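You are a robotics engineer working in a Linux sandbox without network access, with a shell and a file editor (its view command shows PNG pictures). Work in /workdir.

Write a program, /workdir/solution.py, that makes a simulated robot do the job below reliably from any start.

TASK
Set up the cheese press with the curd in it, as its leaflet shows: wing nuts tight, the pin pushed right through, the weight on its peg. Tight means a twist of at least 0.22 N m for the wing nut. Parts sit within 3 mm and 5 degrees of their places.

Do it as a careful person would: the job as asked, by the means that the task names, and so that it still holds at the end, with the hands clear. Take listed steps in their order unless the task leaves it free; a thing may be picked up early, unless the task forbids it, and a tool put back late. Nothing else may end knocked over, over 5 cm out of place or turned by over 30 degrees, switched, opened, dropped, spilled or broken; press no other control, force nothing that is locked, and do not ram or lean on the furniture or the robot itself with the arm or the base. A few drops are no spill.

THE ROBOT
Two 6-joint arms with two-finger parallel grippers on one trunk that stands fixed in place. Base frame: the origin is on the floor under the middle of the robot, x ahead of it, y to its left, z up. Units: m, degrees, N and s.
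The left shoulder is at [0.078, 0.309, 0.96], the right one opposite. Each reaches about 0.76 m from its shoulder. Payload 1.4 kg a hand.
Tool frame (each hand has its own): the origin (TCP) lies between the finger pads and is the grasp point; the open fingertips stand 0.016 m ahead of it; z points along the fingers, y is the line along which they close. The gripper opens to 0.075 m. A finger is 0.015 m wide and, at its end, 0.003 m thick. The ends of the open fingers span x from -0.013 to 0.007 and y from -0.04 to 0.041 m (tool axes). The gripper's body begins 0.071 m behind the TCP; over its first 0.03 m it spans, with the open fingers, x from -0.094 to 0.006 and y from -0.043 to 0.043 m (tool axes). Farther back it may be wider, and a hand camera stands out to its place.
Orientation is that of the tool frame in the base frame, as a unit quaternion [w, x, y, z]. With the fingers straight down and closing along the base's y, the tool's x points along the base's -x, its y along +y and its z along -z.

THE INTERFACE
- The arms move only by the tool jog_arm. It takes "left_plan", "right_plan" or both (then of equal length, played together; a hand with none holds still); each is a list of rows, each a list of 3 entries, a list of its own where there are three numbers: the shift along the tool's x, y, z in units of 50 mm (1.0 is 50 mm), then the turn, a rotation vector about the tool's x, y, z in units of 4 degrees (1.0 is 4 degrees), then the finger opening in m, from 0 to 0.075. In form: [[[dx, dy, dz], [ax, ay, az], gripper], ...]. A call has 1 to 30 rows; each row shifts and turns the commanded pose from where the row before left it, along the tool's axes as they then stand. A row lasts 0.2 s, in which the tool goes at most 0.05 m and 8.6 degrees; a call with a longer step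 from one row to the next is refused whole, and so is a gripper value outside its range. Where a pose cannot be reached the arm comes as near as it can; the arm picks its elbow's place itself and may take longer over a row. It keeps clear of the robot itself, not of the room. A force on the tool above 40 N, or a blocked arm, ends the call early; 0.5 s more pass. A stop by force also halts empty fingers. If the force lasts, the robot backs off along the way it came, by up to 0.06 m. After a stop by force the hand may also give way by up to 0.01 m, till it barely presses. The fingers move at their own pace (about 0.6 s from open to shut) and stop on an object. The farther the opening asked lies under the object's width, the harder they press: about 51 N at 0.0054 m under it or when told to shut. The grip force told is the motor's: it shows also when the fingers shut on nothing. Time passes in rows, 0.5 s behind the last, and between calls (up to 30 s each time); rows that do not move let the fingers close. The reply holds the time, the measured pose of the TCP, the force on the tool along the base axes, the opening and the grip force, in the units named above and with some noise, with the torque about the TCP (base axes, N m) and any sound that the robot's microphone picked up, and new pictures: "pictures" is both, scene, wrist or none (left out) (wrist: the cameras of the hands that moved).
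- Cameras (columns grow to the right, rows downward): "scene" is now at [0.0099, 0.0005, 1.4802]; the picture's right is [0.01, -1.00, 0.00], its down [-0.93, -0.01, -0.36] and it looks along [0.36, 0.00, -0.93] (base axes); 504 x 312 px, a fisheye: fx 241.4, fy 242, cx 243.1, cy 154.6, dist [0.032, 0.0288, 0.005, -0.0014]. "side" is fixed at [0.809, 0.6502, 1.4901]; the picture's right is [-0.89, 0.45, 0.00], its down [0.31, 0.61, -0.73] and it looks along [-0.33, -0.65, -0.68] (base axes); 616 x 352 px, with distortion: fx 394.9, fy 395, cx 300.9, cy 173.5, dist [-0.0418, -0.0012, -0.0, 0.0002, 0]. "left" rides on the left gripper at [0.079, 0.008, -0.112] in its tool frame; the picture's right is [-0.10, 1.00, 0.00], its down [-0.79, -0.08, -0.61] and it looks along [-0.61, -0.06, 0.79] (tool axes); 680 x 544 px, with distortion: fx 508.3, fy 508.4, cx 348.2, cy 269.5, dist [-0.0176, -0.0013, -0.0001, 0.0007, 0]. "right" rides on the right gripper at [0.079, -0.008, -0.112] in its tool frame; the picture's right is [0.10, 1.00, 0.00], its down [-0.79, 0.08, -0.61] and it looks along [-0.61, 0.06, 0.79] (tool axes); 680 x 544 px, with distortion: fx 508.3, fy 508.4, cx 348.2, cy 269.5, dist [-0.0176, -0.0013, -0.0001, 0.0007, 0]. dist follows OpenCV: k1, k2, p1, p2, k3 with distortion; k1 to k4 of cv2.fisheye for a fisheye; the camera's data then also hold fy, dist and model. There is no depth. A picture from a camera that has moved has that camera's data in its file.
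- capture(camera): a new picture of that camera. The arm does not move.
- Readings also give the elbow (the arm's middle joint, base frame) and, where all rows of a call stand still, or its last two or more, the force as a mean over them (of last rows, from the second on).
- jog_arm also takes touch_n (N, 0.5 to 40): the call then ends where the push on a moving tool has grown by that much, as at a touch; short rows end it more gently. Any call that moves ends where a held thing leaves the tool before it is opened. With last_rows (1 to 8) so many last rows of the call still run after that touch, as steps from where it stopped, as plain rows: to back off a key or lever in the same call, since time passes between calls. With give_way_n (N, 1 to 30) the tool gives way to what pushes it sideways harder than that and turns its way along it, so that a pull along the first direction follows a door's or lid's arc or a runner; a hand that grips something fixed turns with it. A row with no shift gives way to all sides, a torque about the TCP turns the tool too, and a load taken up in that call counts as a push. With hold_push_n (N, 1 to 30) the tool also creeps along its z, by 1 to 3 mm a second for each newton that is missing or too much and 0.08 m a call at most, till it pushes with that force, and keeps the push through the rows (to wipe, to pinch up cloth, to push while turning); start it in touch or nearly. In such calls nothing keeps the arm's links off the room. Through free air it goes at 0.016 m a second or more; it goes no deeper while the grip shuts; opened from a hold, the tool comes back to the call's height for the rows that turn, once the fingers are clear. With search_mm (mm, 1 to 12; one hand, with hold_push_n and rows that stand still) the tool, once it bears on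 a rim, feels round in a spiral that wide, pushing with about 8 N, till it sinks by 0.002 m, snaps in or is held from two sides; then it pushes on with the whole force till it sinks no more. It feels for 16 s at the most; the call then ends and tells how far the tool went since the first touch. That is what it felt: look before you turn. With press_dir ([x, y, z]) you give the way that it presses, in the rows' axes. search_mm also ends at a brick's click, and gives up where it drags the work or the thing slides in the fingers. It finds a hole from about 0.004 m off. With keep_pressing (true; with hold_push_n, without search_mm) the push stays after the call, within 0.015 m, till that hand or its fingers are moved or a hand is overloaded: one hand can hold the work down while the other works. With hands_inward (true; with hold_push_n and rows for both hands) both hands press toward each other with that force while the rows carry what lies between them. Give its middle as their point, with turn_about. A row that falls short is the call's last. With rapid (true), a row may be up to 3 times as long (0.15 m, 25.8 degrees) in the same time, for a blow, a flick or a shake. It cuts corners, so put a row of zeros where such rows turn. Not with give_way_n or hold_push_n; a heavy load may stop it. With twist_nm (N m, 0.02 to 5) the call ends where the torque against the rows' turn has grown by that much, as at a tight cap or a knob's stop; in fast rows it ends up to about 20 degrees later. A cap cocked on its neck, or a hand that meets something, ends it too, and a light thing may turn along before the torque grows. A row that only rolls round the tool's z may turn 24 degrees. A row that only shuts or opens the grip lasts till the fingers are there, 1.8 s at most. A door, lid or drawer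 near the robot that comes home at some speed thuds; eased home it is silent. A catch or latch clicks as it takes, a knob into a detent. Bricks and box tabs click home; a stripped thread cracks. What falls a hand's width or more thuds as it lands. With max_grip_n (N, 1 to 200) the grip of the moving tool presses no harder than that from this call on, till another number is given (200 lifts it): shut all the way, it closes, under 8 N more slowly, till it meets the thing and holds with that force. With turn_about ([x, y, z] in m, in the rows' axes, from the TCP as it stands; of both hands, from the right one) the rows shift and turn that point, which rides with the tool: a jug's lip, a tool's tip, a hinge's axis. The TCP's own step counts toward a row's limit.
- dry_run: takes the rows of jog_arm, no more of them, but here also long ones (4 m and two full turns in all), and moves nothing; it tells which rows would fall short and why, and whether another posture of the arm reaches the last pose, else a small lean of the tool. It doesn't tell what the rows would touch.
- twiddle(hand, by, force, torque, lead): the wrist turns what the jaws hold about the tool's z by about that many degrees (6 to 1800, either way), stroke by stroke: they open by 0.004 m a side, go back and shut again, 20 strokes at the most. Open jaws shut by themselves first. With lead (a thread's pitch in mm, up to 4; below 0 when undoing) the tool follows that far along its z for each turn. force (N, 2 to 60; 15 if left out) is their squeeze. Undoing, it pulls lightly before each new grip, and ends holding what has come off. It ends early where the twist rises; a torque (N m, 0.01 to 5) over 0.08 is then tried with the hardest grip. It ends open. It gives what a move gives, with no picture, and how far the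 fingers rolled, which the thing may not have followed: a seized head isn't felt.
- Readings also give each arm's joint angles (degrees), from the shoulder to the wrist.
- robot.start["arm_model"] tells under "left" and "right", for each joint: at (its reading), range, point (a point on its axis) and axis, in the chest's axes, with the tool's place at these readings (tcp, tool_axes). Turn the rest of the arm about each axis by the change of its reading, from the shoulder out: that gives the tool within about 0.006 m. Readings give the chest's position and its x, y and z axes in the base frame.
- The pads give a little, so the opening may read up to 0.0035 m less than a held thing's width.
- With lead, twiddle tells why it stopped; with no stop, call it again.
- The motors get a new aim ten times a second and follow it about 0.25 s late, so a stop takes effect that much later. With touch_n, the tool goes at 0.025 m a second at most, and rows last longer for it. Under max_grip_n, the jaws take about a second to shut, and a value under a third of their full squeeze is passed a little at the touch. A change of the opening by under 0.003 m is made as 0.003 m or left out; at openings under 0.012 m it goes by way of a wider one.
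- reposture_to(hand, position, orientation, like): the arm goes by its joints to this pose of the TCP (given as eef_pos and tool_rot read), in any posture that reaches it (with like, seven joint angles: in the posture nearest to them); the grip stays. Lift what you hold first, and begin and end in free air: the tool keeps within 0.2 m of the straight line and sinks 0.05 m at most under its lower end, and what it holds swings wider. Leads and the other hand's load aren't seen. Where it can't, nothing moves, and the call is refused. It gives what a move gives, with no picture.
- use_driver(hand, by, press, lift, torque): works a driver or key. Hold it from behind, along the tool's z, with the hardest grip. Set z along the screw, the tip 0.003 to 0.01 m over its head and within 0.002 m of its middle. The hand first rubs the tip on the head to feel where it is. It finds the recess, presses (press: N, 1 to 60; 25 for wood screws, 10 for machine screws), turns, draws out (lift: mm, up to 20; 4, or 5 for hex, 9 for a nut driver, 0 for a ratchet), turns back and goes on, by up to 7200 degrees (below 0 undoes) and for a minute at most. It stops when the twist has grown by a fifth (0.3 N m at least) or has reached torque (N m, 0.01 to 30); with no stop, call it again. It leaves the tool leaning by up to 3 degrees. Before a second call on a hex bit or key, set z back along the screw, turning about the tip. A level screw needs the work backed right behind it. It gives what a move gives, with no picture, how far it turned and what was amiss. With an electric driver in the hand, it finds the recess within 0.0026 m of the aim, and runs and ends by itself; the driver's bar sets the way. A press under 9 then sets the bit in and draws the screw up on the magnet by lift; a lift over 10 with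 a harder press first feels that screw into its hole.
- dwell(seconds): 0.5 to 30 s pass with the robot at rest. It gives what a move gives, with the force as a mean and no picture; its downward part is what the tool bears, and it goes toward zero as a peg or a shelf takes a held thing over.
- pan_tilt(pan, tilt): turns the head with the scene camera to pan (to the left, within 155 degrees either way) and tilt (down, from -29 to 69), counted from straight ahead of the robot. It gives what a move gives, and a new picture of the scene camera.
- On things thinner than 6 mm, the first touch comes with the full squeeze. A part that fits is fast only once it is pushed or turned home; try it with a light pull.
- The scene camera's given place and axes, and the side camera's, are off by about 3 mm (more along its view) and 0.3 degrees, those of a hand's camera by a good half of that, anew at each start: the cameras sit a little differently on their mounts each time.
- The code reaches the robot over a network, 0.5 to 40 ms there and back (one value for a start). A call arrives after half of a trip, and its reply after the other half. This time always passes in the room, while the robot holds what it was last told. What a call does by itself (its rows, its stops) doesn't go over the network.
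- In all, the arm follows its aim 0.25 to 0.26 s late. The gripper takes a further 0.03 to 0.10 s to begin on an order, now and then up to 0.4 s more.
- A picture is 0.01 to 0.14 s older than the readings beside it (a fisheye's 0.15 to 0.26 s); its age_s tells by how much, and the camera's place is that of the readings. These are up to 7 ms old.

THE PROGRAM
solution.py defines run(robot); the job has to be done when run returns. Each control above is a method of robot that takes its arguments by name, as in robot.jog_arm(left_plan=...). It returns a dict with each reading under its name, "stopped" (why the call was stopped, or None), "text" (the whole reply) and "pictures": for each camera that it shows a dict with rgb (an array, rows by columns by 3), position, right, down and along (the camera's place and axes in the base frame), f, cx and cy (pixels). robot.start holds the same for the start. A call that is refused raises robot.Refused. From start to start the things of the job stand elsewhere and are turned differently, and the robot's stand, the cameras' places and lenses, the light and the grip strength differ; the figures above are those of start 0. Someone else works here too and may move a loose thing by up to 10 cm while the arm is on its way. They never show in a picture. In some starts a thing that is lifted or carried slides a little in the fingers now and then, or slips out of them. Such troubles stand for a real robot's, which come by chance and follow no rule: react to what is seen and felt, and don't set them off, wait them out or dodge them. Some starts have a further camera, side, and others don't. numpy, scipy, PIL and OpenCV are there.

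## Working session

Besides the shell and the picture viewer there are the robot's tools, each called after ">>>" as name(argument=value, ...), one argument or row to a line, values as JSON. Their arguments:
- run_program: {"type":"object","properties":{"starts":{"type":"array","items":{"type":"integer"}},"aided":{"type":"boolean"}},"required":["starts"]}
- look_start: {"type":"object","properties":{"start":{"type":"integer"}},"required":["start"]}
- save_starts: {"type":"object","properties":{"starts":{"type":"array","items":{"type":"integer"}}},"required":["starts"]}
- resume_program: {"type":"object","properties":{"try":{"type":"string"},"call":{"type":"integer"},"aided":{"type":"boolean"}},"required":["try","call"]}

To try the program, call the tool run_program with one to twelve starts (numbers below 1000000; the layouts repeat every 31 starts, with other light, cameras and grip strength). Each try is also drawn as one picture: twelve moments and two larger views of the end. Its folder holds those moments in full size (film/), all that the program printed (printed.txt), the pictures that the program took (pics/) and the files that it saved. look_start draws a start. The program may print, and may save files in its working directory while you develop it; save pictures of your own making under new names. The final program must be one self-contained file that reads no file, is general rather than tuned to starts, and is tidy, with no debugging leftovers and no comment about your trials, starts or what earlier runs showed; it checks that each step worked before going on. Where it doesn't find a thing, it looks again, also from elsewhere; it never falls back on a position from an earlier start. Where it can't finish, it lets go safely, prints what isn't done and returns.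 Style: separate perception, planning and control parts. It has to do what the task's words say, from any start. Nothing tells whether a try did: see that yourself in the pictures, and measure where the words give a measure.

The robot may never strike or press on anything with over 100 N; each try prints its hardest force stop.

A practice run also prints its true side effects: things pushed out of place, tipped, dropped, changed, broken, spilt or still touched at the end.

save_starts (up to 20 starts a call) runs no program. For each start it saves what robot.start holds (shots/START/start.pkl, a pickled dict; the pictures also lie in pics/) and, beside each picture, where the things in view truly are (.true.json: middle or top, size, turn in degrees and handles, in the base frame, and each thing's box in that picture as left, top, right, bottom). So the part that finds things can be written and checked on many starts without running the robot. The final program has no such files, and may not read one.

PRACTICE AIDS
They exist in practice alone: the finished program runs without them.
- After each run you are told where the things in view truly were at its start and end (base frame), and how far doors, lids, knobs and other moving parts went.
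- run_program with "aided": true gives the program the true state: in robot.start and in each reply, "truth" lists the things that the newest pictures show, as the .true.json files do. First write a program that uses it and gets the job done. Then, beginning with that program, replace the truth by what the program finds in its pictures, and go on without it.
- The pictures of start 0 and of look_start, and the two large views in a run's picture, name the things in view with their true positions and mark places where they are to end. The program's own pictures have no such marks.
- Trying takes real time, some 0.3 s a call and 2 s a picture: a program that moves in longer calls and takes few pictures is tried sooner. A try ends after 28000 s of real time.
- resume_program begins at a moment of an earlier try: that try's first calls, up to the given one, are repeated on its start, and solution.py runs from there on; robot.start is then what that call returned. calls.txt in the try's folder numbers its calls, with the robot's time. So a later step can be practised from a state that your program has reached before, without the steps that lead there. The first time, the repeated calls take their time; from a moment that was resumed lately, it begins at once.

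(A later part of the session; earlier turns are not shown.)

```bash
cd /workdir && cat src/52_moves.py
```

```text
class Pinch:
    """A way to take a part, in millimetres: where, along which line the fingers close, how wide it
    is there, and how far the fingertips pass that place. The hand may come from any side of that
    line, up to a lean from the part's z. A skewed pinch comes turned about the part's length, and rolls
    the part more or less straight."""

    def __init__(self, point, closing, width, bite, cost=0, margin=9, skew=0, exact=True, lean=180):
        self.point, self.width, self.cost, self.exact = np.array(point) * MM, width * MM, cost, exact
        self.opening = min(WIDE_OPEN, (width + 2 * margin) * MM)
        self.closing = unit(closing)
        first = unit(np.cross(closing, X if abs(closing[2]) else Z))
        ways = rotation(self.closing * np.arange(0, 360, 15)[:, None] * DEG) @ first
        ways, self.skew = ways[angle_between(ways, -Z) < (lean + 1) * DEG], abs(skew)
        axes = np.array([np.c_[np.cross(y, z), y, z] for y in both(self.closing) for z in ways])
        self.holds = pose_of(axes, self.point + axes[..., 2] * (bite * MM - FINGERTIP))
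        self.takes = turn(X * skew * DEG, self.point) @ self.holds

    @functools.cache
    def clear_of(self, shape):
        """Which of the takes bring the open hand round the part without touching it."""
        probes = hand_probes(self.opening)
        gaps = [shape.distance(carry(self.takes, probes - Z * back)).min(axis=1) for back in np.linspace(0, BACK, 4)]
        return np.flatnonzero(np.min(gaps, axis=0) > 2 * MM)


def skewed(point, closing, width, bite, cost=3, margin=9, skews=(-38, -20, 20, 38)):
    return [Pinch(point, closing, width, bite, cost + abs(skew) / 10, margin, skew, False) for skew in skews]


def peg_pinches(cost):
    return [Pinch((LEVER_PEG, 0, 31), rotation(Z * yaw * DEG) @ X, 8, bite, cost + abs(yaw) / 40 + extra, exact=False, lean=lean)
            for yaw in (0, -30, 30, -60, 60, 90) for bite, extra, lean in ((6, 0, 90), (3, 0.5, 30), (0.5, 1, 60), (-1.5, 2, 45))]


def edge_pinches(x):
    """Skewed across a lever that lies on its side; the higher fingertip passes its edge by the overlap."""
    return [Pinch((x, 0, 11), Z, 22, overlap + 13 * np.sin((abs(skew) - 32.5) * DEG),
                  9 - overlap + abs(skew) / 10 + abs(x) / 40, 3.5 + abs(skew) / 14, skew, False)
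            for skew in (-36, -24, -13, 13, 24, 36) for overlap in (5.5, 2.7)]


PINCHES = {
    "base": [Pinch((0, 0, z), Y, 8, 13, z / 12, 12) for z in (60, 80, 95, 110)],
    "dish": [Pinch((0, 48.7, 13), Y, 3, 6, margin=6), Pinch((0, 48.5, 15), Y, 3, 4, 1.5, 7),
             *skewed((0, 48.7, 14), Y, 3, 5, 3, 8, (-15, -25, -35, -45))],
    "mould": [Pinch((0, 0, 38), Y, 67, 10), Pinch((31.7, 0, 44), X, 4, 8, 4)],
    "curd": [Pinch((0, 0, 32), Y, 54, 5), Pinch((0, 0, 20), Y, 54, 8, 4, exact=False)],
    "follower": [Pinch((0, 0, 21), Y, 28, 6), Pinch((0, 0, 7), Y, 58, 4, 4, 7, exact=False)],
    "pillar": [Pinch((0, 0, 72), Y, 26, 9), Pinch((0, 0, 55), Y, 26, 8, 1, 6), Pinch((0, 0, 82), Y, 26, 5, 2, 6)],
    "bridge": [Pinch((x, 0, 10), Y, 38, 6, abs(x + 5) / 30) for x in (-45, -5, 25, -70, 65)]
    + [Pinch((PIVOT[0], 0, 48), Y, 31, 10, 1), Pinch((10, 0, 8), Z, 16, 8, 2, exact=False)]
    + [Pinch((PIVOT[0], y, 48), X, 22, 8, 2) for y in both(11.5)],
    "nut": [Pinch((0, 0, 7), rotation(Z * yaw * DEG) @ Y, 17, 4.5, abs(yaw) / 20) for yaw in (0, -25, 25)]
    + [Pinch((0, 0, 13), X, 37, 5, 4, exact=False), Pinch((0, 0, 5.5), Z, 11, 5, 3, 6, exact=False),
       *[Pinch((x, 0, 8), Y, 17, 3, 2.5 + abs(x), 5, exact=not x) for x in (0, 3)],
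       Pinch((16, 0, 14), Y, 3.4, 3, 5, 6, exact=False)],
    "plunger": [Pinch((0, 0, 51), Y, 22, 6.5), Pinch((0, 0, 51), Y, 22, 4.5, 1.5, 5),
                Pinch((0, 0, 28), Y, 14, 4, 3, 6, exact=False)],
    "lever": [Pinch((x, 0, 13), Y, 14, 8, abs(x - 10) / 40) for x in (-30, 10, 50, 80)]
    + [Pinch((x, 0, 11), Z, 22, 4.5, 2 + abs(x) / 40, exact=False) for x in (0, -40, 40, -90, 75)]
    + [Pinch((x, 0, 13), Y, 14, 8, 4, exact=False) for x in (-70, -100)]
    + [Pinch((x, 0, 20), Y, 14, 4, 4 + abs(x) / 100, 6, exact=False) for x in (-100, -60, 0, 70)]
    + peg_pinches(4) + [Pinch((LEVER_PEG, 0, z), X, 8, 2, 6, 6, exact=False) for z in (37, 40)]
    + [pinch for x in (0, -80, 75) for pinch in skewed((x, 0, 14), Y, 14, 5, 3 + abs(x) / 40) + edge_pinches(x)],
    "pin": [Pinch((0, 0, 12), Y, 16, 5.5), Pinch((0, 0, 12), X, 18.6, 5.5, 0.5), Pinch((0, 0, 12), X, 18.6, 4, 2, 5),
            Pinch((0, 0, -9.5), Z, 55, 3, 4, 7, exact=False)]
    + [Pinch((0, 0, z), X, 6, bite, 7 - bite, 7, exact=False) for z, bite in ((-14, 4), (-29, 4), (-32, 2))],
    "weight": [Pinch((0, 0, 16), Y, 44, 9), Pinch((0, 0, 16), Y, 44, 8, 1.5, 5)],
}
NUT_PINCHES = [Pinch((0, 0, 7), Y, 17, 4.5), Pinch((0, 0, 13), X, 37, 5, 1), Pinch((0, 0, 8.5), Y, 17, 3, 2)]
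LEVELLING_PINCHES = peg_pinches(0) + [Pinch((x, 0, 13), Y, 14, 7, 1.5) for x in (55, 78)]
SQUEEZE = {"base": 20, "mould": 13, "curd": 4.8, "lever": 40, "pin": 18, "weight": 45}
BURDEN = {"weight": 3.2, "curd": 0.9, "dish": 1, "bridge": 1, "mould": 0.6, "lever": 0.5}
STAGE_RESTS = {"pillar": [-Z, X], "plunger": [X - 0.08 * Z], "nut": [-Z, Y]}
BACK = 0.045
FIRM_TWIST = 0.27
LAST_TURN = PITCH * MM
PIN_PUSH = 2.6
AT_LEVER, IN_LEVER, IN_SPAN, IN_CHEEK, THROUGH = np.array([29.5, 25, 20, 12.5, 1.5]) * MM
STANDING = spread_of([6, 6, 0.3], [0.25, 0.25, 4])
SEATED = spread_of([0.9, 0.9, 0.3], [0.15, 0.15, 0.35])
ON_THREAD = spread_of([0.3, 0.3, 1], [0.5, 0.5, 12])
IN_FORK = spread_of([2, 1, 0.15], [0.3, 0.05, 1])
PINNED = spread_of([0.3, 0.6, 0.3], [0.5, 0.8, 1.5])


class Seat:
    """Where a part belongs on another, in millimetres.

    The part comes from the way and is this deep in its fit when it sits; one stroke takes it in by its
    entry. A snug fit is felt for with a push, in newtons. The foci are what has to meet the fit, and the
    slack tells how little it matters if they are off. A drop is a height from which the part may be let go.
    Left to itself, the part makes the turn of its tipping, and may stick at any of the lifts.
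    """

    def __init__(self, kind, host, place, depth, entry=0.7, push=0, foci=((0, 0, 0),), way=Z, drops=(0,), slack=1,
                 spread=SEATED, tipping=np.eye(4), lifts=(0,)):
        self.kind, self.host, self.way, self.depth, self.entry = kind, host, way, depth * MM, entry * MM
        self.push, self.slack, self.spread, self.tipping = push, slack, spread, tipping
        self.pose = pose_of(rotation(align(Z, way)), np.array(place) * MM)
        self.foci, self.drops = np.array(foci) * MM, np.array(drops) * MM
        self.turns = symmetries("dish" if kind in ROUND + ("nut", "pin") else kind)
        self.guesses = shift(np.outer(lifts, way) * MM) @ tipping @ self.pose
        if len(lifts) > 1:
            self.guesses = (self.guesses[:, None] @ self.turns[:24 // len(symmetries(kind))]).reshape(-1, 4, 4)
        self.thing, self.tried = None, False

    def lift(self):
        """How far the part in this seat still has to go."""
        return (self.thing.local() - self.pose)[:3, 3] @ self.way


def seats():
    """The leaflet's steps in their order."""
    bridge, nut, lever = BRIDGE_TOP - 16, BRIDGE_TOP + THREAD, np.subtract(PIVOT, LEVER_HOLE)
    return [Seat("dish", "base", (PRESS_AXIS, 0, DECK), 7, 7.5),
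            Seat("mould", "dish", (0, 0, 4), 4, 4.5),
            Seat("curd", "mould", (0, 0, 3), 49, 27, drops=(22, 26, 30), spread=spread_of([2, 2, 0.5], 0.5)),
            Seat("follower", "mould", (0, 0, 43), 9, 9.5),
            *[Seat("pillar", "base", (x, 0, DECK), ROD_TOP - DECK, push=2.5) for x in RODS],
            Seat("bridge", "base", (PRESS_AXIS, 0, bridge), ROD_TOP - bridge, push=2.5,
                 foci=grid(both(ROD_SPAN), [0], [0])),
            *[Seat("nut", "base", (x, 0, nut), ROD_TOP - nut, push=2.5, spread=ON_THREAD, lifts=-np.arange(THREAD + 1))
              for x in RODS],
            Seat("plunger", "bridge", (0, 0, -19), 35, push=2.5),
            Seat("lever", "bridge", (lever[0], 0, lever[1]), 22, 6, foci=[(LEVER_HOLE[0], 0, 0)], slack=(1.5, 1, 1),
                 spread=IN_FORK, tipping=turn(Y * 2.75 * DEG, (0.009, 0, 0.039))),
            Seat("pin", "bridge", (PIVOT[0], -15.5, PIVOT[1]), 37, 7, foci=[(0, 0, -37)], way=-Y,
                 spread=spread_of([0.3, 1.5, 0.3], [0.5, 15, 0.5]), lifts=np.arange(0, 34, 1.5)),
            Seat("weight", "lever", (LEVER_PEG, 0, 22), 16, push=1.5)]


def seat_of(kind):
    return next(seat for seat in seats() if seat.kind == kind)


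def tool_costs(space, stations, gap):
    """How awkward each run of tool poses is; infinite where it is out of reach or blocked.

    The first two poses of a run are checked for room, with the fingers this far apart.
    """
    costs = np.full(stations.shape[:-3], np.inf)
    index = np.nonzero(stations[..., 0, 2, 2] < 0.15)
    joints = space.chain.solve(stations[index])
    spare = space.chain.spare(joints).min(axis=1)
    radius = norm((stations[index][:, 0, :3, 3] - space.chain.foot)[:, :2])
    keep = (spare > 3 * DEG) & (radius > 0.2) & (np.abs(joints[:, 0, 0]) < 85 * DEG)
    index, joints, spare = tuple(i[keep] for i in index), joints[keep], spare[keep]
    room = space.room(joints[:, 0], hand_probes(gap))
    room[room > GRAZE] = np.minimum(room[room > GRAZE], space.room(joints[room > GRAZE, 1], hand_probes(gap)))
    tilt = angle_between(stations[index][:, 0, :3, 2], -Z)
    costs[index] = (np.interp(spare / DEG, [3, 10, 25], [4, 1, 0]) + (tilt / (50 * DEG)) ** 2
                    + ((joints[:, 0, 4] - 90 * DEG) / (45 * DEG)) ** 2 + (joints[:, 0, 5] / (140 * DEG)) ** 2
                    + np.interp(room, [GRAZE, 0.003, 0.007, 0.015], [20, 5, 2, 0], left=np.inf))
    return costs


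def pick_costs(space, poses, takes, opening):
    """A table by take and by pose of the part; a take like one that has failed costs more."""
    tools = poses @ takes[:, None]
    costs = tool_costs(space, np.stack([tools, tools @ shift(-Z * BACK), shift(Z * BACK) @ tools], axis=2), opening)
    for failed in space.scene.failed_takes:
        costs += 3 * (norm((tools - failed)[..., :3, 3]) < 0.015) * (norm(norm((tools - failed)[..., :3, :3])) < 0.5)
    return costs


def place_costs(space, goals, holds, width, stroke):
    """A table by hold and by goal; the part comes in over the stroke."""
    tools = goals @ holds[:, None]
    stations = np.stack([tools, shift(stroke) @ tools, tools @ shift(-Z * 0.035)], axis=2)
    return tool_costs(space, stations, min(WIDE_OPEN, width + 0.01))


class Goal:
    """The poses in which a part may be put down, what each costs, and the stroke that leads there."""

    def __init__(self, poses, stroke, costs=0, exact=False):
        self.poses, self.stroke, self.costs, self.exact = poses, stroke, costs, exact

    def table(self, space, holds, width):
        return place_costs(space, self.poses, holds, width, self.stroke) + self.costs


def takes_round(scene, postures, part, pinches, hands=HANDS):
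    """The takes with which a hand gets round a part of the press, the best first."""
    takes, turns = [], symmetries(part.kind)
    for hand, pinch in itertools.product(hands, pinches):
        tools = pinch.takes[pinch.clear_of(part.shape)]
        costs = pick_costs(Space(scene, hand, postures, [part], scene.press()), part.pose() @ turns, tools, pinch.opening)
        takes += [Take(pinch.cost + costs[row, column], hand, pinch, tools[row], turns[column])
                  for row, column in np.argwhere(costs < np.inf)]
    return sorted(takes, key=lambda take: take.cost)


def squeezing(lift):
    """The pinch with one finger on the pin's head and one behind the fork, clear of where the tip comes out."""
    width = 49 + lift / MM
    return Pinch((PIVOT[0], 15.5 - width / 2, PIVOT[1]), Y, width, -4.5, margin=7, skew=4, lean=60)


class Levelling:
    """The takes with which a hand can hold the lever while the other one pushes the pin."""

    def __init__(self, scene, postures, hand):
        lever, = scene.all("lever")
        self.chain, self.pusher = (scene.limbs[side].chain for side in (hand, other_than(hand)))
        self.takes = takes_round(scene, postures, lever, LEVELLING_PINCHES, [hand])
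        self.joints = self.chain.solve(lever.pose() @ np.reshape([take.take for take in self.takes], (-1, 4, 4)))

    def table(self, pushing):
        """Costs by posture of the arm that pushes and by take."""
        apart = self.pusher.apart(pushing, self.chain, self.joints)
        return [take.cost for take in self.takes] + np.interp(apart, [0.035, 0.045, 0.08], [100, 4, 0])

    def best(self, pushing):
        if not self.takes:
            raise Trouble("no hand can hold the lever")
        return self.takes[np.argmin(self.table(pushing[None])[0])]


class PinGoal(Goal):
    """There has to be room to twist the pin, and for the other hand to hold the lever."""

    def __init__(self, *args, **options):
        super().__init__(*args, **options)
        self.levellings = {}

    def table(self, space, holds, width):
        costs, helper = super().table(space, holds, width), other_than(space.limb.hand)
        costs = np.max([np.roll(costs, turns, axis=1) for turns in (-1, 0, 1)], axis=0)
        if helper not in self.levellings:
            self.levellings[helper] = Levelling(space.scene, space.postures, helper)
        rows, columns = np.nonzero(costs < np.inf)
        pushing = space.chain.solve(shift(self.stroke / 2) @ self.poses[columns] @ holds[rows])
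        costs[rows, columns] += self.levellings[helper].table(pushing).min(axis=1, initial=100) / 2
        return costs


def goal_of(seat, host_pose):
    way = spin(host_pose, seat.way)
    poses = shift(way * seat.drops[:, None])[:, None] @ host_pose @ seat.pose @ seat.turns
    return (PinGoal if seat.kind == "pin" else Goal)(poses.reshape(-1, 4, 4), way * (seat.depth + 0.015 - seat.drops[0]),
                                                     np.repeat(seat.drops / 0.008, len(seat.turns)), exact=True)


class Docking:
    """A held part on its way into its seat; its lift is how far it still has to go."""

    def __init__(self, space, thing, host, seat, width):
        self.thing, self.host, self.seat, self.trim = thing, host, seat, np.zeros(3)
        goal = goal_of(seat, host.pose())
        costs = goal.table(space, inverse(thing.local())[None], width)[0]
        if thing is seat.thing:
            costs += 100 * norm(rotation_vector(goal.poses @ inverse(thing.pose(space.postures))))
        if costs.min() == np.inf:
            raise Trouble(f"the {thing.kind} does not reach its place as it is held")
        drop, turned = divmod(np.argmin(costs), len(seat.turns))
        self.home, self.drop, self.eyes = seat.pose @ seat.turns[turned], seat.drops[drop], [thing.parent]

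    def way(self):
        """The direction out of the seat."""
        return spin(self.host.pose(), self.seat.way)

    def pose(self, lift):
        return self.host.pose() @ shift(self.seat.way * lift) @ self.home
< truncated lines 268-281 >
...ostures)
        tilt = angle_between(self.thing.pose(postures)[:3, 2], self.pose(0)[:3, 2])
        return lifts.mean(), norm(aside / self.seat.slack).max(), tilt

    def missed(self, postures, rng):
        """The part has not gone in: the next stroke is aimed against the miss, and a little elsewhere."""
        miss = self.offsets(postures)[1].mean(axis=0).clip(-2 * MM, 2 * MM)
        self.trim = self.trim / 2 + spin(self.host.pose(), np.cross(self.seat.way, rng.normal(0, 0.3 * MM, 3)) - miss / 3)

    def settle(self, postures):
        """The part is let go: it stays about where it is held, but straight and, unless it is the pin, down on its seat."""
        lifts, aside = self.offsets(postures)
        off = self.seat.way * lifts.mean() if self.seat.kind == "pin" else aside.mean(axis=0) / 2
        self.thing.assume(self.seat.tipping @ shift(off) @ self.home, self.seat.spread, self.host,
                          self.seat.foci.mean(axis=0))

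    def sights(self, others):
        """Places just off the part and off the others, where they are about to meet."""
        bodies = [[(self.thing.shape, self.pose(self.seat.depth))], [(t.shape, t.pose()) for t in others]]
        found = []
        for own, facing in (bodies, bodies[::-1]):
            points = np.vstack([carry(pose, shape.skin[:, 0] + 0.003 * shape.skin[:, 1]) for shape, pose in own])
            foci = carry(self.pose(self.seat.depth), self.seat.foci)
            gaps = np.min([shape.distance(carry(inverse(pose), points)) for shape, pose in facing], axis=0)
            found.append(points[np.argsort(gaps + 0.3 * norm(points[:, None] - foci).min(axis=1))[:80:2]])
        return np.vstack(found)


class Take:
    """A hand's pinch on a part: the tool's pose in the part's axes, and the part's turn that the pinch counts from."""

    def __init__(self, cost, hand=None, pinch=None, tool=np.eye(4), turned=np.eye(4)):
        self.cost, self.hand, self.pinch, self.take, self.turned = cost, hand, pinch, turned @ tool, turned

    def attach(self, thing, tool, gap):
        """The fingers have shut on the part: they centre it, turn it to their pads, and squash the curd."""
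        pose, pinch = inverse(tool) @ thing.pose() @ self.turned, self.pinch
        closing = spin(pose, pinch.closing)
        roll = align(closing, Y * np.sign(closing[1])) * (0.7 if pinch.skew else 1)
        pose = turn(roll, carry(pose, pinch.point)) @ pose
        pose = shift(-Y * carry(pose, pinch.point)[1]) @ pose
        droop = max(5 if pinch.width < 0.005 else 1.5, 1.5 + pinch.skew / 3)
        thing.assume(pose, spread_of([2.5, 1, 2.5], [droop, 5, 2]), self.hand, inverse(pose)[:3, 3])
        thing.shape = squashed_curd(gap) if thing.kind == "curd" else thing.shape


class Mover:
    """Chooses the hand and the pinch that bring a part to a goal, by way of the table if need be."""

    def __init__(self, scene, postures, thing):
        self.scene, self.postures, self.thing, self.kind = scene, postures, thing, thing.kind
        self.turns, self.placings = symmetries(thing.kind), {}

    def placing(self, hand, pinch, goal, rows):
        """For these holds of a pinch, the cost of the best way to the goal."""
        costs = self.placings.setdefault((hand, pinch, goal), np.full(len(pinch.holds), np.nan))
        new = rows[np.isnan(costs[rows])]
        if len(new):
            space = Space(self.scene, hand, self.postures, [self.thing], self.scene.press())
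            costs[new] = goal.table(space, pinch.holds[new], pinch.width).min(axis=1)
        return pinch.cost + costs[rows]

    def takes(self, poses, goal):
        """For each pose of the part, the best take that brings it to the goal."""
        best, turned = [Take(np.inf)] * len(poses), (poses[:, None] @ self.turns).reshape(-1, 4, 4)
        for pinch, hand in itertools.product(PINCHES[self.kind], HANDS):
            if pinch.cost >= max(take.cost for take in best) or goal.exact and not pinch.exact:
                continue
            rows = pinch.clear_of(SHAPES[self.kind])
            if goal.exact:
                rows = rows[self.placing(hand, pinch, goal, rows) < np.inf]
            space = Space(self.scene, hand, self.postures, [self.thing], self.scene.things)
            costs = pick_costs(space, turned, pinch.takes[rows], pinch.opening)
            rows, costs = (table[costs.min(axis=1) < np.inf] for table in (rows, costs))
            costs = (costs + self.placing(hand, pinch, goal, rows)[:, None]).reshape(-1, len(poses), len(self.turns))
            for i in np.flatnonzero(costs.min(axis=(0, 2), initial=np.inf) < [take.cost for take in best]):
                row, column = divmod(np.argmin(costs[:, i]), len(self.turns))
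                best[i] = Take(costs[:, i].min(), hand, pinch, pinch.takes[rows[row]], self.turns[column])
        return best

    def stages(self, count, downs=None):
        """Poses of the part on free and level places within reach, many of them within both arms' reach."""
        scene, rng, found = self.scene, self.scene.rng, []
        space = Space(scene, "left", self.postures, [self.thing, *scene.all("board")])
        rests = [resting(self.kind, down) for down in downs or STAGE_RESTS.get(self.kind, RESTS[self.kind][:1])]
        places = scene.cells(0.006)
        nearer, farther = np.sort([norm(places - limb.chain.foot[:2]) for limb in scene.limbs.values()], axis=0)
        odds = (0.27 < nearer) * (nearer < 0.58) * np.where(farther < 0.64, 5, 1)
        for place in rng.choice(places, 4000, p=odds / odds.sum()):
            pose = shift([*place, scene.ground(place[None])[0]]) @ turn(Z * rng.uniform(0, 2 * np.pi))
            pose = pose @ rests[rng.integers(len(rests))]
            points = carry(pose, SHAPES[self.kind].sparse)
            rim = (points[:, None, :2] + grid(*[both(0.012)] * 2)).reshape(-1, 2)
            inside = min(rim[:, 0].min() - scene.table.near, scene.table.left - rim[:, 1].max())
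            if inside > 0.03 and np.ptp(scene.ground(rim)) == 0:
                points[:, 2] = np.maximum(points[:, 2], TABLE_TOP + 0.03)
                if space.distance(points).min() > 0.029 and scene.ground(rim)[0] < TABLE_TOP + 0.02:
                    found.append(pose)
            if len(found) == count:
                break
        if not found:
            raise Trouble(f"there is no room to put the {self.kind} down")
        return np.array(found)

    def staging(self, onward=None):
        """The goal of putting the part down: anywhere, or where it can be taken on to a further goal."""
        if onward and not onward.exact:
            poses = self.stages(60, RESTS["lever"] if self.kind == "lever" else None)
        else:
            poses = self.stages(400 if onward and self.kind not in ROUND else 60)
        costs = np.array([take.cost + 3 for take in self.takes(poses, onward)]) if onward else np.zeros(len(poses))
        best, turns = np.argsort(costs)[:30 if self.kind in ROUND else 150], self.turns[::2 if self.kind in ROUND else 1]
        return Goal((poses[best, None] @ turns).reshape(-1, 4, 4), Z * 0.03, np.repeat(costs[best], len(turns)))

    def as_held(self):
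        """The goal of lowering the part to the table without turning it upright."""
        return Goal(self.stages(200, [-self.thing.pose(self.postures)[2, :3]]), Z * 0.03)

    def plan(self, goal):
        """The first take, and the goal to which it goes: the given one, or a stage on the way there."""
        plans = []
        for good_enough in (11, 40, np.inf):
            with contextlib.suppress(Trouble):
                goal = self.staging(goal) if plans else goal
                plans.append((self.takes(self.thing.pose()[None], goal)[0], goal))
            if min(take.cost for take, _ in plans) < good_enough:
                return min(plans, key=lambda plan: plan[0].cost)
        raise Trouble(f"no hand can take the {self.kind}")


def thread_left(nut):
    return nut.local()[2, 3] - BRIDGE_TOP * MM


class Turning:
    """Strokes that screw a nut down, from what each hold costs at each yaw of the nut on the base."""

    STEP, STEPS = 10 * DEG, 36

    def __init__(self, scene, postures, seat):
        down = scene.all("base")[0].pose() @ seat.pose @ shift(-Z * THREAD * MM)
        poses, self.takes = down @ turn(-Z * self.STEP * np.arange(self.STEPS)[:, None]), []
        for hand, pinch in itertools.product(HANDS, NUT_PINCHES):
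            holds = pinch.holds[(pinch.holds[:, 2, 2] < -0.45) & (pinch.holds[:, :3, 1] @ pinch.closing > 0)]
            tools = poses @ holds[:, None]
            costs = tool_costs(Space(scene, hand, postures, [seat.thing], scene.press()),
                               np.stack([tools, tools @ shift(-Z * (BACK + 0.015))], axis=2), pinch.opening)
            self.takes += [Take(row + pinch.cost, hand, pinch, hold) for row, hold in zip(costs, holds)]

    def take(self, nut):
        """The take that begins the next stroke, and the angle from there to the stroke's end.

        The tips of the wings will do while the nut runs freely, but they slip from the fingers as it gets tight.
        """
        options = []
        for take, flip in itertools.product(self.takes, symmetries("nut")):
            first, past = divmod(-np.arctan2(*(nut.local() @ flip)[1::-1, 0]), self.STEP)
            worst = np.maximum.accumulate(np.roll(take.cost, -int(first))[:self.STEPS // 2 + 2])[2:]
            worst = worst + 30 * (thread_left(nut) < LAST_TURN) * abs(take.pinch.closing[0])
            angles = self.STEP * (2 + np.arange(len(worst))) - past
            best = np.argmin((worst + 8) / angles)
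            options.append((Take((worst[best] + 8) / angles[best], take.hand, take.pinch, take.take, flip), angles[best]))
        take, angle = min(options, key=lambda option: option[0].cost)
        if take.cost == np.inf:
            raise Trouble("no hand can turn the nut")
        return take, angle


def levelled(pose):
    """The nearest pose that stands flat on the table."""
    return pose_of(rotation(Z * np.arctan2(pose[1, 0], pose[0, 0])), [*pose[:2, 3], TABLE_TOP])


def rod_tops(base):
    return carry(base, np.array([(x, 0, ROD_TOP) for x in RODS]) * MM)


class Drag:
    """Pulls at a rod that bring the base to where the hands can work on it."""

    GYRATION = 0.13
    PIN_AND_PEG = np.array([(-71, -60, 0), (129, 0, 0)]) * MM

    def __init__(self, scene, base):
        self.scene, self.base = scene, base
        rim = base.shape.edges[:, 0]
        self.rim = thinned(rim[np.isclose(rim[:, 2], 4 * MM)], 0.015) + Z * 0.002
        self.arms = np.array([limb.chain.foot[:2] for limb in scene.limbs.values()])

    def costs(self, poses):
        """How poorly the base stands at each pose: rods, pin or peg far from their arms, a foot at the table's edge."""
        rods = norm(rod_tops(poses)[..., None, :2] - self.arms).min(axis=-1)
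        pin, peg = np.moveaxis(carry(poses, self.PIN_AND_PEG)[..., :2], -2, 0)
        pusher = (pin[..., 1] < peg[..., 1]).astype(int)
        beyond = [*rods.T - 0.42, np.abs(norm(pin - self.arms[pusher]) - 0.425) - 0.12, norm(peg - self.arms[1 - pusher]) - 0.65]
        return (np.sum(np.maximum(beyond, 0) ** 2, axis=0) / 0.03 ** 2
                + (np.maximum(0.008 - self.footing(poses), 0) / 0.002) ** 2)

    def footing(self, poses):
        """How far the nearest foot is from the table's edge."""
        return carry(poses, FEET * MM)[..., 0].min(axis=-1) - self.scene.table.near

    def gaps(self, poses, things):
        points = carry(poses, self.rim)
        gaps = [t.shape.distance(carry(inverse(t.pose()), points + Z * up)) for t in things for up in (0, 0.014)]
        return np.min(gaps + [self.scene.room_distance(points + Z * 0.03)], axis=(0, -1))

    def pulls(self, pose, things):
        """For both rods and many directions: rod, shift and the base's pose after each step of the pull."""
        rods, angles = grid(np.array(RODS) * MM, np.arange(0, 360, 12) * DEG).T
        ways, poses = np.c_[np.cos(angles), np.sin(angles), 0 * rods], np.tile(pose, (len(rods), 1, 1))
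        least, step, found = np.clip(self.gaps(pose, things) - 0.5 * MM, -0.003, 0.012), 0.01, []
        for count in range(1, 25):
            arms = np.cross(Z, poses[:, :3, 0] * rods[:, None])
            swing = np.sum(arms * ways, axis=1) * step / (self.GYRATION ** 2 + rods ** 2)
            poses = shift(ways * step - arms * swing[:, None]) @ turn(Z * swing[:, None], poses[:, :3, 3]) @ poses
            free = (self.gaps(poses, things) > (least if count > 1 else least - 0.002)) & (self.footing(poses) > min(0.014, self.footing(pose)))
            rods, ways, poses = rods[free], ways[free], poses[free]
            found += [(rod, way * step * count, after) for rod, way, after in zip(rods, ways, poses) if count > 1]
            if not free.any():
                break
        return found

    def grasp(self, postures, rod, way, after):
        """The best take of a rod for a pull."""
        best, about, first = Take(np.inf), shift(X * rod) @ symmetries("dish"), self.base.pose()
        swings = turn(np.outer([0, 0.4, 0.8, 1.2], rotation_vector(after @ inverse(first))), carry(first, X * rod)) @ first
        for hand, pinch in itertools.product(HANDS, PINCHES["base"]):
            space = Space(self.scene, hand, postures, [], [self.base])
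            costs = pinch.cost + pick_costs(space, first @ about, pinch.takes, pinch.opening)
            rows, columns = np.nonzero(costs < min(best.cost, 30))
            takes, later = about[columns] @ pinch.takes[rows], []
            for share, swung in ((0.5, swings[:3]), (1, swings[2:])):
                space = Space(self.scene, hand, postures, [self.base], [self.base])
                space.bodies += [(self.base.shape, shift(way * share) @ pose, space.nearer) for pose in swung]
                later.append(pick_costs(space, (shift(way * share) @ first)[None], takes, pinch.opening)[:, 0])
            costs = costs[rows, columns] + np.maximum(*later)
            if costs.size and costs.min() < best.cost:
                best = Take(costs.min(), hand, pinch, takes[np.argmin(costs)])
        return best

    def plan(self, things):
        """Pulls worth making, the best first, looking one pull ahead."""
        now, pulls = self.costs(self.base.pose()), self.pulls(self.base.pose(), things)
        if now < 1 or not pulls:
            return []
        costs = self.costs(np.array([after for *_, after in pulls])) + [3 * norm(way) for _, way, _ in pulls]
        if costs.min() > 1.5:
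            for i in {*np.argsort(costs)[:6], *self.scene.rng.permutation(len(pulls))[:14]}:
                ahead = [after for *_, after in self.pulls(pulls[i][2], things)] + [pulls[i][2]]
                costs[i] = min(costs[i], self.costs(np.array(ahead)).min() + 1 + 0.02 * costs[i])
        return [pulls[i] for i in np.argsort(costs)[:30] if costs[i] < now - 0.5]
```

```bash
cd /workdir && cat src/70_rig.py src/90_job.py
```

```text
# ======================================================================================
# Control
# ======================================================================================

class Friction:
    """By how much each joint's command has to pass its aim: a droop, and a lead the way it is heading."""

    def __init__(self):
        self.value = np.array([[0, -0.2, -0.2, 0, 0, 0], [0.43, 1.1, 1.05, 0.8, 0.82, 0.88]]).T * DEG
        self.doubt = np.tile(np.diag([0.3, 0.2]) ** 2, (6, 1, 1))

    def wander(self, share):
        self.doubt += min(share, 1) * np.diag([0.2, 0.07]) ** 2

    def learn(self, heading, lag, noise):
        """Takes in what the joints lag behind after a move, or after a hum without heading; noise is in degrees."""
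        self.wander(0.08)
        rows = np.c_[np.abs(heading) if heading.any() else np.ones(6), heading]
        spread = (self.doubt @ rows[..., None])[..., 0]
        gain = spread / (np.sum(spread * rows, axis=1) + noise ** 2)[:, None]
        self.value += gain * np.clip(lag, -1.5 * DEG, 1.5 * DEG)[:, None]
        self.doubt -= gain[:, :, None] * spread[:, None]

    def droop(self):
        return self.value[:, 0]

    def lead(self):
        return self.value[:, 1].clip(0.15 * DEG, 2.2 * DEG)


class Stroke:
    """The last stretch to a pose of the tool.

    Friction lets a joint that hardly moves stop anywhere. So the hand turns a little while its foci
    go straight along the way: then every joint keeps moving, and the stroke ends alike each time.
    """

    LEAST = np.array([0.6, 1.4, 1.4, 1.1, 1.1, 1.1]) * DEG
    TURNS = grid(*[np.linspace(-4, 4, 13) * DEG] * 3)

    def __init__(self, chain, tool, way, foci, length):
        self.way, self.focus, self.length, self.turn = way, foci.mean(axis=0), length, self.TURNS
        last, first, farthest = (chain.solve(self.before(tool, length * count)) for count in range(3))
        aside = norm(np.cross(np.cross(self.TURNS[:, None], spin(tool, foci - self.focus)), way)).max(axis=1)
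        moves = np.minimum(np.abs(last - first), np.sign(last - first) * (first - farthest))
        costs = (np.sum(np.clip(1 - moves / self.LEAST, 0, 1.3) ** 2, axis=1) + (aside / 0.003) ** 2
                 + (norm(self.TURNS) / (14 * DEG)) ** 2 + 9 * (chain.spare(farthest) < 2 * DEG))
        self.turn = self.TURNS[np.argmin(np.nan_to_num(costs, nan=np.inf))]

    def before(self, tool, distance):
        """The tool's pose that far before the end."""
        return shift(-self.way * distance) @ turn(-self.turn * distance / self.length, carry(tool, self.focus)) @ tool


class Arm:
    """Turns wanted joint angles into rows.

    Friction keeps each joint behind its command, so the command leads by that much. A hum shakes the
    joints free of it, which lets a part find its own way along a fit.
    """

    STIFFNESS = np.array([80, 80, 80, 10, 10, 10.0])
    HUM = np.array([2.7, 2.4, -2.2, -2.7, 2.8, 2.7])

    def __init__(self, start, hand):
        self.hand, self.limb, self.friction = hand, Limb(start, hand), Friction()
        self.chain, self.reckoned = self.limb.chain, self.limb.reckoned
        self.heading, self.play = np.zeros(6), np.zeros(6)
        self.opening, self.burden, self.posture = WIDE_OPEN, 0, None
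        self.note(start)
        self.rest_command()

    def note(self, reading):
        read = self.reckoned.solve(read_tool(reading, self.hand))
        told = np.array(reading[self.hand + "_joint angles"])[Chain.JOINTS] * DEG
        read = read if np.abs(read - told).max() < DEG else told
        last, self.gap = self.posture, reading[self.hand + "_finger_gap"]
        self.posture = Posture(self.limb, read, self.play, self.gap)
        if last:
            self.posture.error.value = last.error.value * np.exp(-effort(last.read, read) / 1.5)
            self.friction.wander(effort(last.read, read))

    def rest_command(self):
        """After a stop the robot's command is where the arm stands."""
        self.command = self.posture.read.copy()
        self.command_pose = self.reckoned.tool(self.command)

    def joints(self):
        return self.posture.joints()

    def tool(self):
        return self.posture.pose()

    def reaching(self, tools):
        joints = self.chain.solve(tools)
        if np.min(self.chain.spare(joints)) < -2 * DEG:
            raise Trouble(f"the {self.hand} arm does not reach")
        return joints

    def as_far_as(self, tools, spare):
        """Postures for a run of poses, up to the first that leaves the joints less than this to spare."""
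        path = self.chain.solve(tools)
        return path[np.logical_and.accumulate(self.chain.spare(path) > spare)]

    def line(self, first, last, step):
        """Postures a step apart on the hand's straight way from one pose to another."""
        length = max(norm((last - first)[:3, 3]), 0.1 * norm(rotation_vector(last @ inverse(first))))
        return self.reaching(between(first, last, np.linspace(0, 1, int(length / step) + 2)[1:]))

    def exerting(self, joints, force, at, torque=(0, 0, 0)):
        """The extra lead with which the arm exerts a force at a point, and a torque."""
        return self.chain.screws(joints).T @ np.r_[force, np.cross(at, force) + torque] / self.STIFFNESS

    def command_for(self, joints, heading):
        """The command that brings the joints to these true angles, each heading this way or standing."""
        self.heading, self.play = heading, np.where(heading, heading, self.play)
        self.aim = joints - self.limb.bend(joints - self.joints() + self.posture.read, self.play) - self.posture.error.value
        return (self.aim + self.friction.droop() + self.friction.lead() * heading
                + self.exerting(joints, Z * self.burden, self.chain.tool(joints)[:3, 3]))

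    def rows_to(self, command, least=1):
        """Rows from the present command to a new one."""
        command, count = command.clip(*(self.chain.limits + [0.01, -0.01]).T), least
        while True:
            poses = self.reckoned.tool(np.linspace(self.command, command, count + 1))
            poses[0] = self.command_pose
            steps = inverse(poses[:-1]) @ poses[1:]
            shifts, turns = steps[:, :3, 3], rotation_vector(steps)
            size = max(norm(shifts).max() / 0.048, norm(turns).max() / (8.3 * DEG))
            if size <= 1:
                break
            count = max(count + 1, int(count * size))
        self.command, self.command_pose = command, poses[-1]
        return [[(s / 0.05).tolist(), (t / (4 * DEG)).tolist(), self.opening] for s, t in zip(shifts, turns)]

    def glide_rows(self, path, extras=None):
        """Rows through true joint angles; extras are added to the lead."""
        rows, reached = [], self.joints()
        for joints, extra in zip(path, np.zeros(len(path)) if extras is None else extras):
            moving = np.abs(joints - reached) > 0.08 * DEG
            rows += self.rows_to(self.command_for(joints, np.sign(joints - reached) * moving) + extra)
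            reached = np.where(moving, joints, reached)
        return rows + self.still(1)

    def stroke_rows(self, first, last):
        """Rows that bring the joints to rest at one posture and then, all together, to another."""
        heading = np.sign(last - first)
        rows = self.glide_rows([first]) + self.rows_to(self.command_for(first, heading))
        return rows + self.rows_to(self.command_for(last, heading), 3) + self.still(2)

    def centres(self, tools):
        """The commands about which the arm hums to be at these poses."""
        self.play = np.zeros(6)
        return np.array([self.command_for(joints, np.zeros(6)) for joints in self.reaching(tools)])

    def hum_rows(self, centres, size, to_come=0):
        """Rows that shake about each command in turn; that fades unless there are more beats to come."""
        beats = to_come + np.arange(len(centres))[::-1]
        shakes = np.outer(np.minimum(size, 0.45 + 0.11 * beats) * (-1) ** beats, self.HUM * self.friction.lead())
        return [row for command in (*(centres + shakes), centres[-1]) for row in self.rows_to(command)]

    def wriggle_rows(self, tool, centre, force):
        """Rows that keep up a force at a point while the hand twists to and fro about the force's line."""
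        angles = 15 * DEG * np.tile([0.5, 1, 0.5, 0, -0.5, -1, -0.5, 0], 3)
        path = self.reaching(turn(unit(force) * angles[:, None], centre) @ tool)
        return self.glide_rows(path, [self.exerting(joints, force, centre) for joints in path])

    def scrub_rows(self, joints, heading, focus, way, push, sideways):
        """Rows that keep pushing along the way while a sideways force of these sizes goes round."""
        across = unit(np.cross(way, Z if abs(way[2]) < 0.7 else X))
        forces = push * way + sideways[:, None] * (rotation(way * np.arange(len(sideways))[:, None] * 60 * DEG) @ across)
        command = self.command_for(joints, heading * [0, 1, 1, 0, 0, 0])
        return [row for force in forces for row in self.rows_to(command + self.exerting(joints, force, focus))]

    def learn(self, noise):
        """To be called after a move through free air."""
        self.friction.learn(self.heading, self.aim - self.posture.read, noise)

    def still(self, count):
        return [[[0, 0, 0], [0, 0, 0], self.opening]] * count


class Rig:
    """The robot's calls, with the latest readings kept in the arms."""

    def __init__(self, robot):
        self.robot, self.reading = robot, robot.start
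        self.arms = {hand: Arm(robot.start, hand) for hand in HANDS}
        self.lenses = {hand: Lens(robot.start["pictures"][hand]) for hand in HANDS}

    def postures(self):
        return {hand: arm.posture for hand, arm in self.arms.items()}

    def note(self, reading):
        self.reading = reading
        for arm in self.arms.values():
            arm.note(reading)

    def send(self, plans, may_stop=False, **options):
        """Plays the rows of one arm, or of both together; tells why the robot ended them early, if it did."""
        count = max(map(len, plans.values()))
        plans = {arm: rows + arm.still(count - len(rows)) for arm, rows in plans.items()}
        for first in range(0, count, 30):
            call = {arm.hand + "_plan": rows[first:first + 30] for arm, rows in plans.items()}
            try:
                self.note(self.robot.jog_arm(**call, pictures="none", **options))
                reason = self.reading["stopped"] or "out of reach" in self.reading["text"] and "out of reach"
            except self.robot.Refused as refusal:
                reason = str(refusal)
            if reason:
                for arm in plans:
                    arm.rest_command()
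                    self.anchor(arm)
                if not may_stop:
                    raise Trouble(f"a move was stopped: {reason}")
                return reason
        return ""

    def anchor(self, arm):
        """Rows only tell steps. This gives the robot the pose itself from which the next ones are meant to start."""
        x, y, z, w = Rotation.from_matrix(arm.command_pose[:3, :3]).as_quat()
        with contextlib.suppress(self.robot.Refused):
            self.note(self.robot.reposture_to(hand=arm.hand, position=arm.command_pose[:3, 3].tolist(),
                                              orientation=[w, x, y, z], like=np.insert(arm.command / DEG, 2, 0).tolist()))

    def ease(self, arm, first, last, step=0.003, size=1.0):
        """A straight move that gives way to a light touch."""
        shares = np.r_[np.linspace(0, 1, len(arm.line(first, last, step)) + 1)[1:], np.ones(7)]
        centres = arm.centres(between(first, last, shares))
        for beats in np.array_split(np.arange(len(shares)), 1 + (len(shares) - 1) // 28):
            self.send({arm: arm.hum_rows(centres[beats], size, len(shares) - 1 - beats[-1])})

    def settle(self, arm, tool):
        """A short and exact move through free air."""
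        for _ in range(3):
            self.ease(arm, arm.tool(), tool, 0.003, 1.2)
            arm.learn(0.15)
            if norm((arm.tool() - tool)[:3, 3]) < MM:
                break

    def travel(self, arm, stops):
        """A long move through free air, which slows down at its end."""
        last = stops[-2] if len(stops) > 1 else arm.joints()
        ease = min(0.5, 0.04 / (effort(last, stops[-1]) + 1e-9))
        self.send({arm: arm.glide_rows([*stops[:-1], stops[-1] + (last - stops[-1]) * ease, stops[-1]])})
        if np.abs(arm.friction.droop() + arm.aim - arm.posture.read)[:3].max() > 1.2 * DEG:
            self.anchor(arm)
            arm.friction.wander(1)
        arm.learn(0.5)

    def glide(self, arm, tool, step=0.008):
        """A straight move of the hand."""
        self.send({arm: arm.glide_rows(arm.line(arm.tool(), tool, step)) + arm.still(1)})

    def advance(self, arm, vector, step=0.005):
        """Shifts the hand by a vector, or as much of it as the arm reaches."""
        tools = shift(np.linspace(0, vector, int(norm(vector) / step) + 2)[1:]) @ arm.tool()
        self.send({arm: arm.glide_rows(arm.as_far_as(tools, -2 * DEG)) + arm.still(1)})

    def stroke(self, arm, stroke, tool, short=0):
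        """Makes the stroke to a pose, or rehearses it in free air, ending this far short of the pose."""
        ends = arm.reaching(np.array([stroke.before(tool, short + stroke.length), stroke.before(tool, short)]))
        self.send({arm: arm.stroke_rows(*ends)})
        if short:
            arm.learn(0.1)

    def scrub(self, arm, tool, focus, way, push):
        """Rubs a part round on the rim that it has met, so that it slips into the fit."""
        self.send({arm: arm.scrub_rows(arm.reaching(tool), arm.heading, carry(tool, focus), way, push,
                                      np.linspace(0.9, 1.3, 12))})

    def wind(self, arm, axis, angle, step, twist):
        """Turns the hand clockwise about an axis, following a thread; True if it meets this twist on the way."""
        centre, way = axis[:3, 3], -axis[:3, 2]
        turns = way * np.linspace(0, angle, int(angle / step) + 2)[1:, None]
        path = arm.as_far_as(shift(turns * PITCH * MM / (2 * np.pi)) @ turn(turns, centre) @ arm.tool(), 2 * DEG)
        rows = arm.glide_rows(path, [arm.exerting(joints, way, centre) for joints in path])
        return "torque" in self.send({arm: rows}, may_stop=True, twist_nm=twist)

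    def grip(self, arm, opening, force=None):
        arm.opening = opening
        self.send({arm: arm.still(3)}, **({"max_grip_n": force} if force else {}))

    def relax(self, arm):
        """Stops pressing on what the hand touches."""
        self.send({arm: arm.rows_to(arm.command_for(arm.joints(), np.zeros(6)))})

    def look(self, hand):
        picture = self.robot.capture(camera=hand)["pictures"][hand]
        return View(picture, self.arms[hand].limb.camera, self.postures())

    def look_from_head(self, pan, tilt):
        self.note(self.robot.pan_tilt(pan=pan, tilt=tilt))
        self.note(self.robot.dwell(seconds=0.5))
        picture = self.robot.capture(camera="scene")["pictures"]["scene"]
        return View(picture, Frame(read_camera(picture), spread_of(4, 0.35)), self.postures())


# ======================================================================================
# The job
# ======================================================================================

class Job:
    """The leaflet's steps, each checked and tried again if it goes wrong."""

    TRIES = 5
    HEAD_TURNS = ((0, 62), (8, 55), (-8, 68))

    def __init__(self, robot):
        self.hands, self.seats = Hands(robot), seats()
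        self.rig, self.scene = self.hands.rig, self.hands.scene
        self.done = self.mishaps = 0

    def steps(self):
        """Pairs of a step's name and of what does it."""
        means = {"nut": ("tightening", self.tighten), "pin": ("pushing through", self.push_through),
                 "weight": ("hanging", self.hang)}
        steps = [("finding the parts", self.survey), ("clearing the base", self.clear_base),
                 ("bringing the base within reach", self.bring_base)]
        for seat in self.seats:
            doing, step = means.get(seat.kind, ("fitting", self.install))
            steps.append((f"{doing} the {seat.kind}", functools.partial(step, seat)))
        return steps + [("taking the hands clear", self.hands.park)]

    def attempt(self, name, step):
        for _ in range(self.TRIES):
            try:
                step()
                return True
            except (Trouble, ValueError) as trouble:
                print(f"While {name}: {trouble}.")
                self.mishaps += 1
                self.recover()
        return False

    def recover(self):
        """Empties and parks the hands, and finds the press again."""
        for _ in range(3):
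            try:
                self.hands.disengage()
                if self.done:
                    self.find_base()
                for hand, arm in self.hands.arms.items():
                    if self.scene.held(hand):
                        self.hands.unload(arm)
                return self.hands.park()
            except (Trouble, ValueError) as trouble:
                print(f"While clearing up: {trouble}.")

    # ---- Finding things ----

    def survey(self):
        hands, scene = self.hands, self.scene
        scene.unseen_height = 0.16
        hands.park()
        head_view = self.rig.look_from_head(*self.HEAD_TURNS[self.mishaps % 3])
        scene.learn_table(head_view)
        scene.learn_things(head_view, hands.look_round(8))
        if not scene.all("base"):
            raise Trouble("the base is not to be seen")
        scene.unseen_height = 0
        for thing in scene.things:
            thing.recentre()

    def review(self):
        """Looks over the whole table again, for what has been missed, moved or dropped."""
        self.hands.park()
        self.scene.unseen_height = 0.12
        try:
            views = self.hands.look_round(7)
        finally:
            self.scene.unseen_height = 0
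        self.scene.review(views)

    def find(self, kind, place):
        """The loose part of a kind that lies nearest to a place, seen from close by."""
        for _ in range(3):
            for thing in sorted(set(self.scene.all(kind)) & set(self.scene.loose()), key=lambda t: norm(t.middle() - place)):
                if self.hands.inspect(thing, 0.04) or self.hands.inspect(thing, 0.14):
                    return thing
                self.scene.things.remove(thing)
            self.review()
        raise Trouble(f"the {kind} is not to be seen")

    def find_base(self):
        base, = self.scene.all("base")
        if not any(self.hands.inspect(base, radius) for radius in (0.06, 0.15, 0.15)):
            raise Trouble("the base is not to be seen")

    # ---- The steps ----

    def clear_base(self):
        """Puts aside what lies on the base."""
        for kind, place in [(thing.kind, thing.middle()) for thing in self.scene.on_base()]:
            thing = self.find(kind, place)
            mover = Mover(self.scene, self.hands.parked(), thing)
            stage = mover.staging()
            take, = mover.takes(thing.pose()[None], stage)
            if take.hand and thing in self.scene.on_base():
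                if not self.hands.pick(thing, take):
                    raise Trouble(f"the {kind} has been moved")
                self.hands.put_down(self.hands.arms[take.hand], stage)

    def bring_base(self):
        base, = self.scene.all("base")
        drag = Drag(self.scene, base)
        for _ in range(6):
            for rod, way, after in drag.plan(self.scene.loose()):
                take = drag.grasp(self.hands.parked(), rod, way, after)
                if take.hand:
                    break
            else:
                return
            self.hands.drag(base, take, way, after)
            self.hands.park()
            self.find_base()

    def fetch(self, seat):
        """Takes a part in a way in which it reaches its seat; tells the arm that holds it."""
        hands, scene = self.hands, self.scene
        host = scene.all(seat.host)[0]
        place = carry(host.pose(), seat.pose[:3, 3])
        for _ in range(6):
            thing = self.find(seat.kind, place)
            take, goal = Mover(scene, hands.parked(), thing).plan(goal_of(seat, host.pose()))
            if hands.pick(thing, take):
                if goal.exact:
                    return hands.arms[take.hand]
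                hands.put_down(hands.arms[take.hand], goal)
            place = thing.middle()
        raise Trouble(f"the {seat.kind} cannot be brought to its place")

    def install(self, seat):
        """Brings a part into its seat, unless an earlier try has left it there."""
        hands, (base,) = self.hands, self.scene.all("base")
        base.assume(levelled(base.pose()), STANDING)
        if seat.tried and hands.examine(seat):
            return
        arm = self.fetch(seat)
        hands.present(arm, seat)
        (hands.insert_pin if seat.kind == "pin" else hands.insert)(arm)
        hands.leave(arm)

    def tighten(self, seat):
        self.install(seat)
        turning = Turning(self.scene, self.hands.parked(), seat)
        for _ in range(100):
            if self.hands.screw(seat.thing, *turning.take(seat.thing)):
                return
        raise Trouble("the nut does not get tight")

    def checks(self, seat):
        """Fits a part, and then yields it each time that it has been looked at again."""
        if not seat.tried:
            self.install(seat)
        for _ in range(5):
            self.install(seat)
            yield seat.thing
        raise Trouble(f"the {seat.kind} does not get right to its place")

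    def take_round(self, part, pinches):
        for take in takes_round(self.scene, self.hands.parked(), part, pinches):
            self.scene.failed_takes.append(part.pose() @ take.take)
            return take
        raise Trouble(f"no hand gets round the {part.kind}")

    def push_through(self, seat):
        for pin in self.checks(seat):
            if seat.lift() < THROUGH:
                return
            if seat.lift() < IN_SPAN:
                self.hands.squeeze_pin(seat, self.take_round(pin.parent, [squeezing(seat.lift())]))
                continue
            take, = Mover(self.scene, self.hands.parked(), pin).takes(pin.pose()[None], goal_of(seat, pin.parent.pose()))
            if take.hand:
                self.hands.resume_pin(seat, take)

    def hang(self, seat):
        """The lever has play in its fork, so it is swung to the middle by its weight."""
        for weight in self.checks(seat):
            bridge = weight.parent.parent.pose()
            aside = carry(inverse(bridge), weight.middle())[1]
            if abs(aside) < 0.0025:
                return
            self.hands.swing_lever(weight, self.take_round(weight, PINCHES["weight"]), -aside * bridge[:3, 1])


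def run(robot):
    job = Job(robot)
    steps = job.steps()
    while job.done < len(steps) and job.attempt(*steps[job.done]):
        job.done += 1
    if job.done < len(steps):
        print("Not done: " + ", ".join(name for name, _ in steps[job.done:]) + ".")
    else:
        print("The press is set up.")
```

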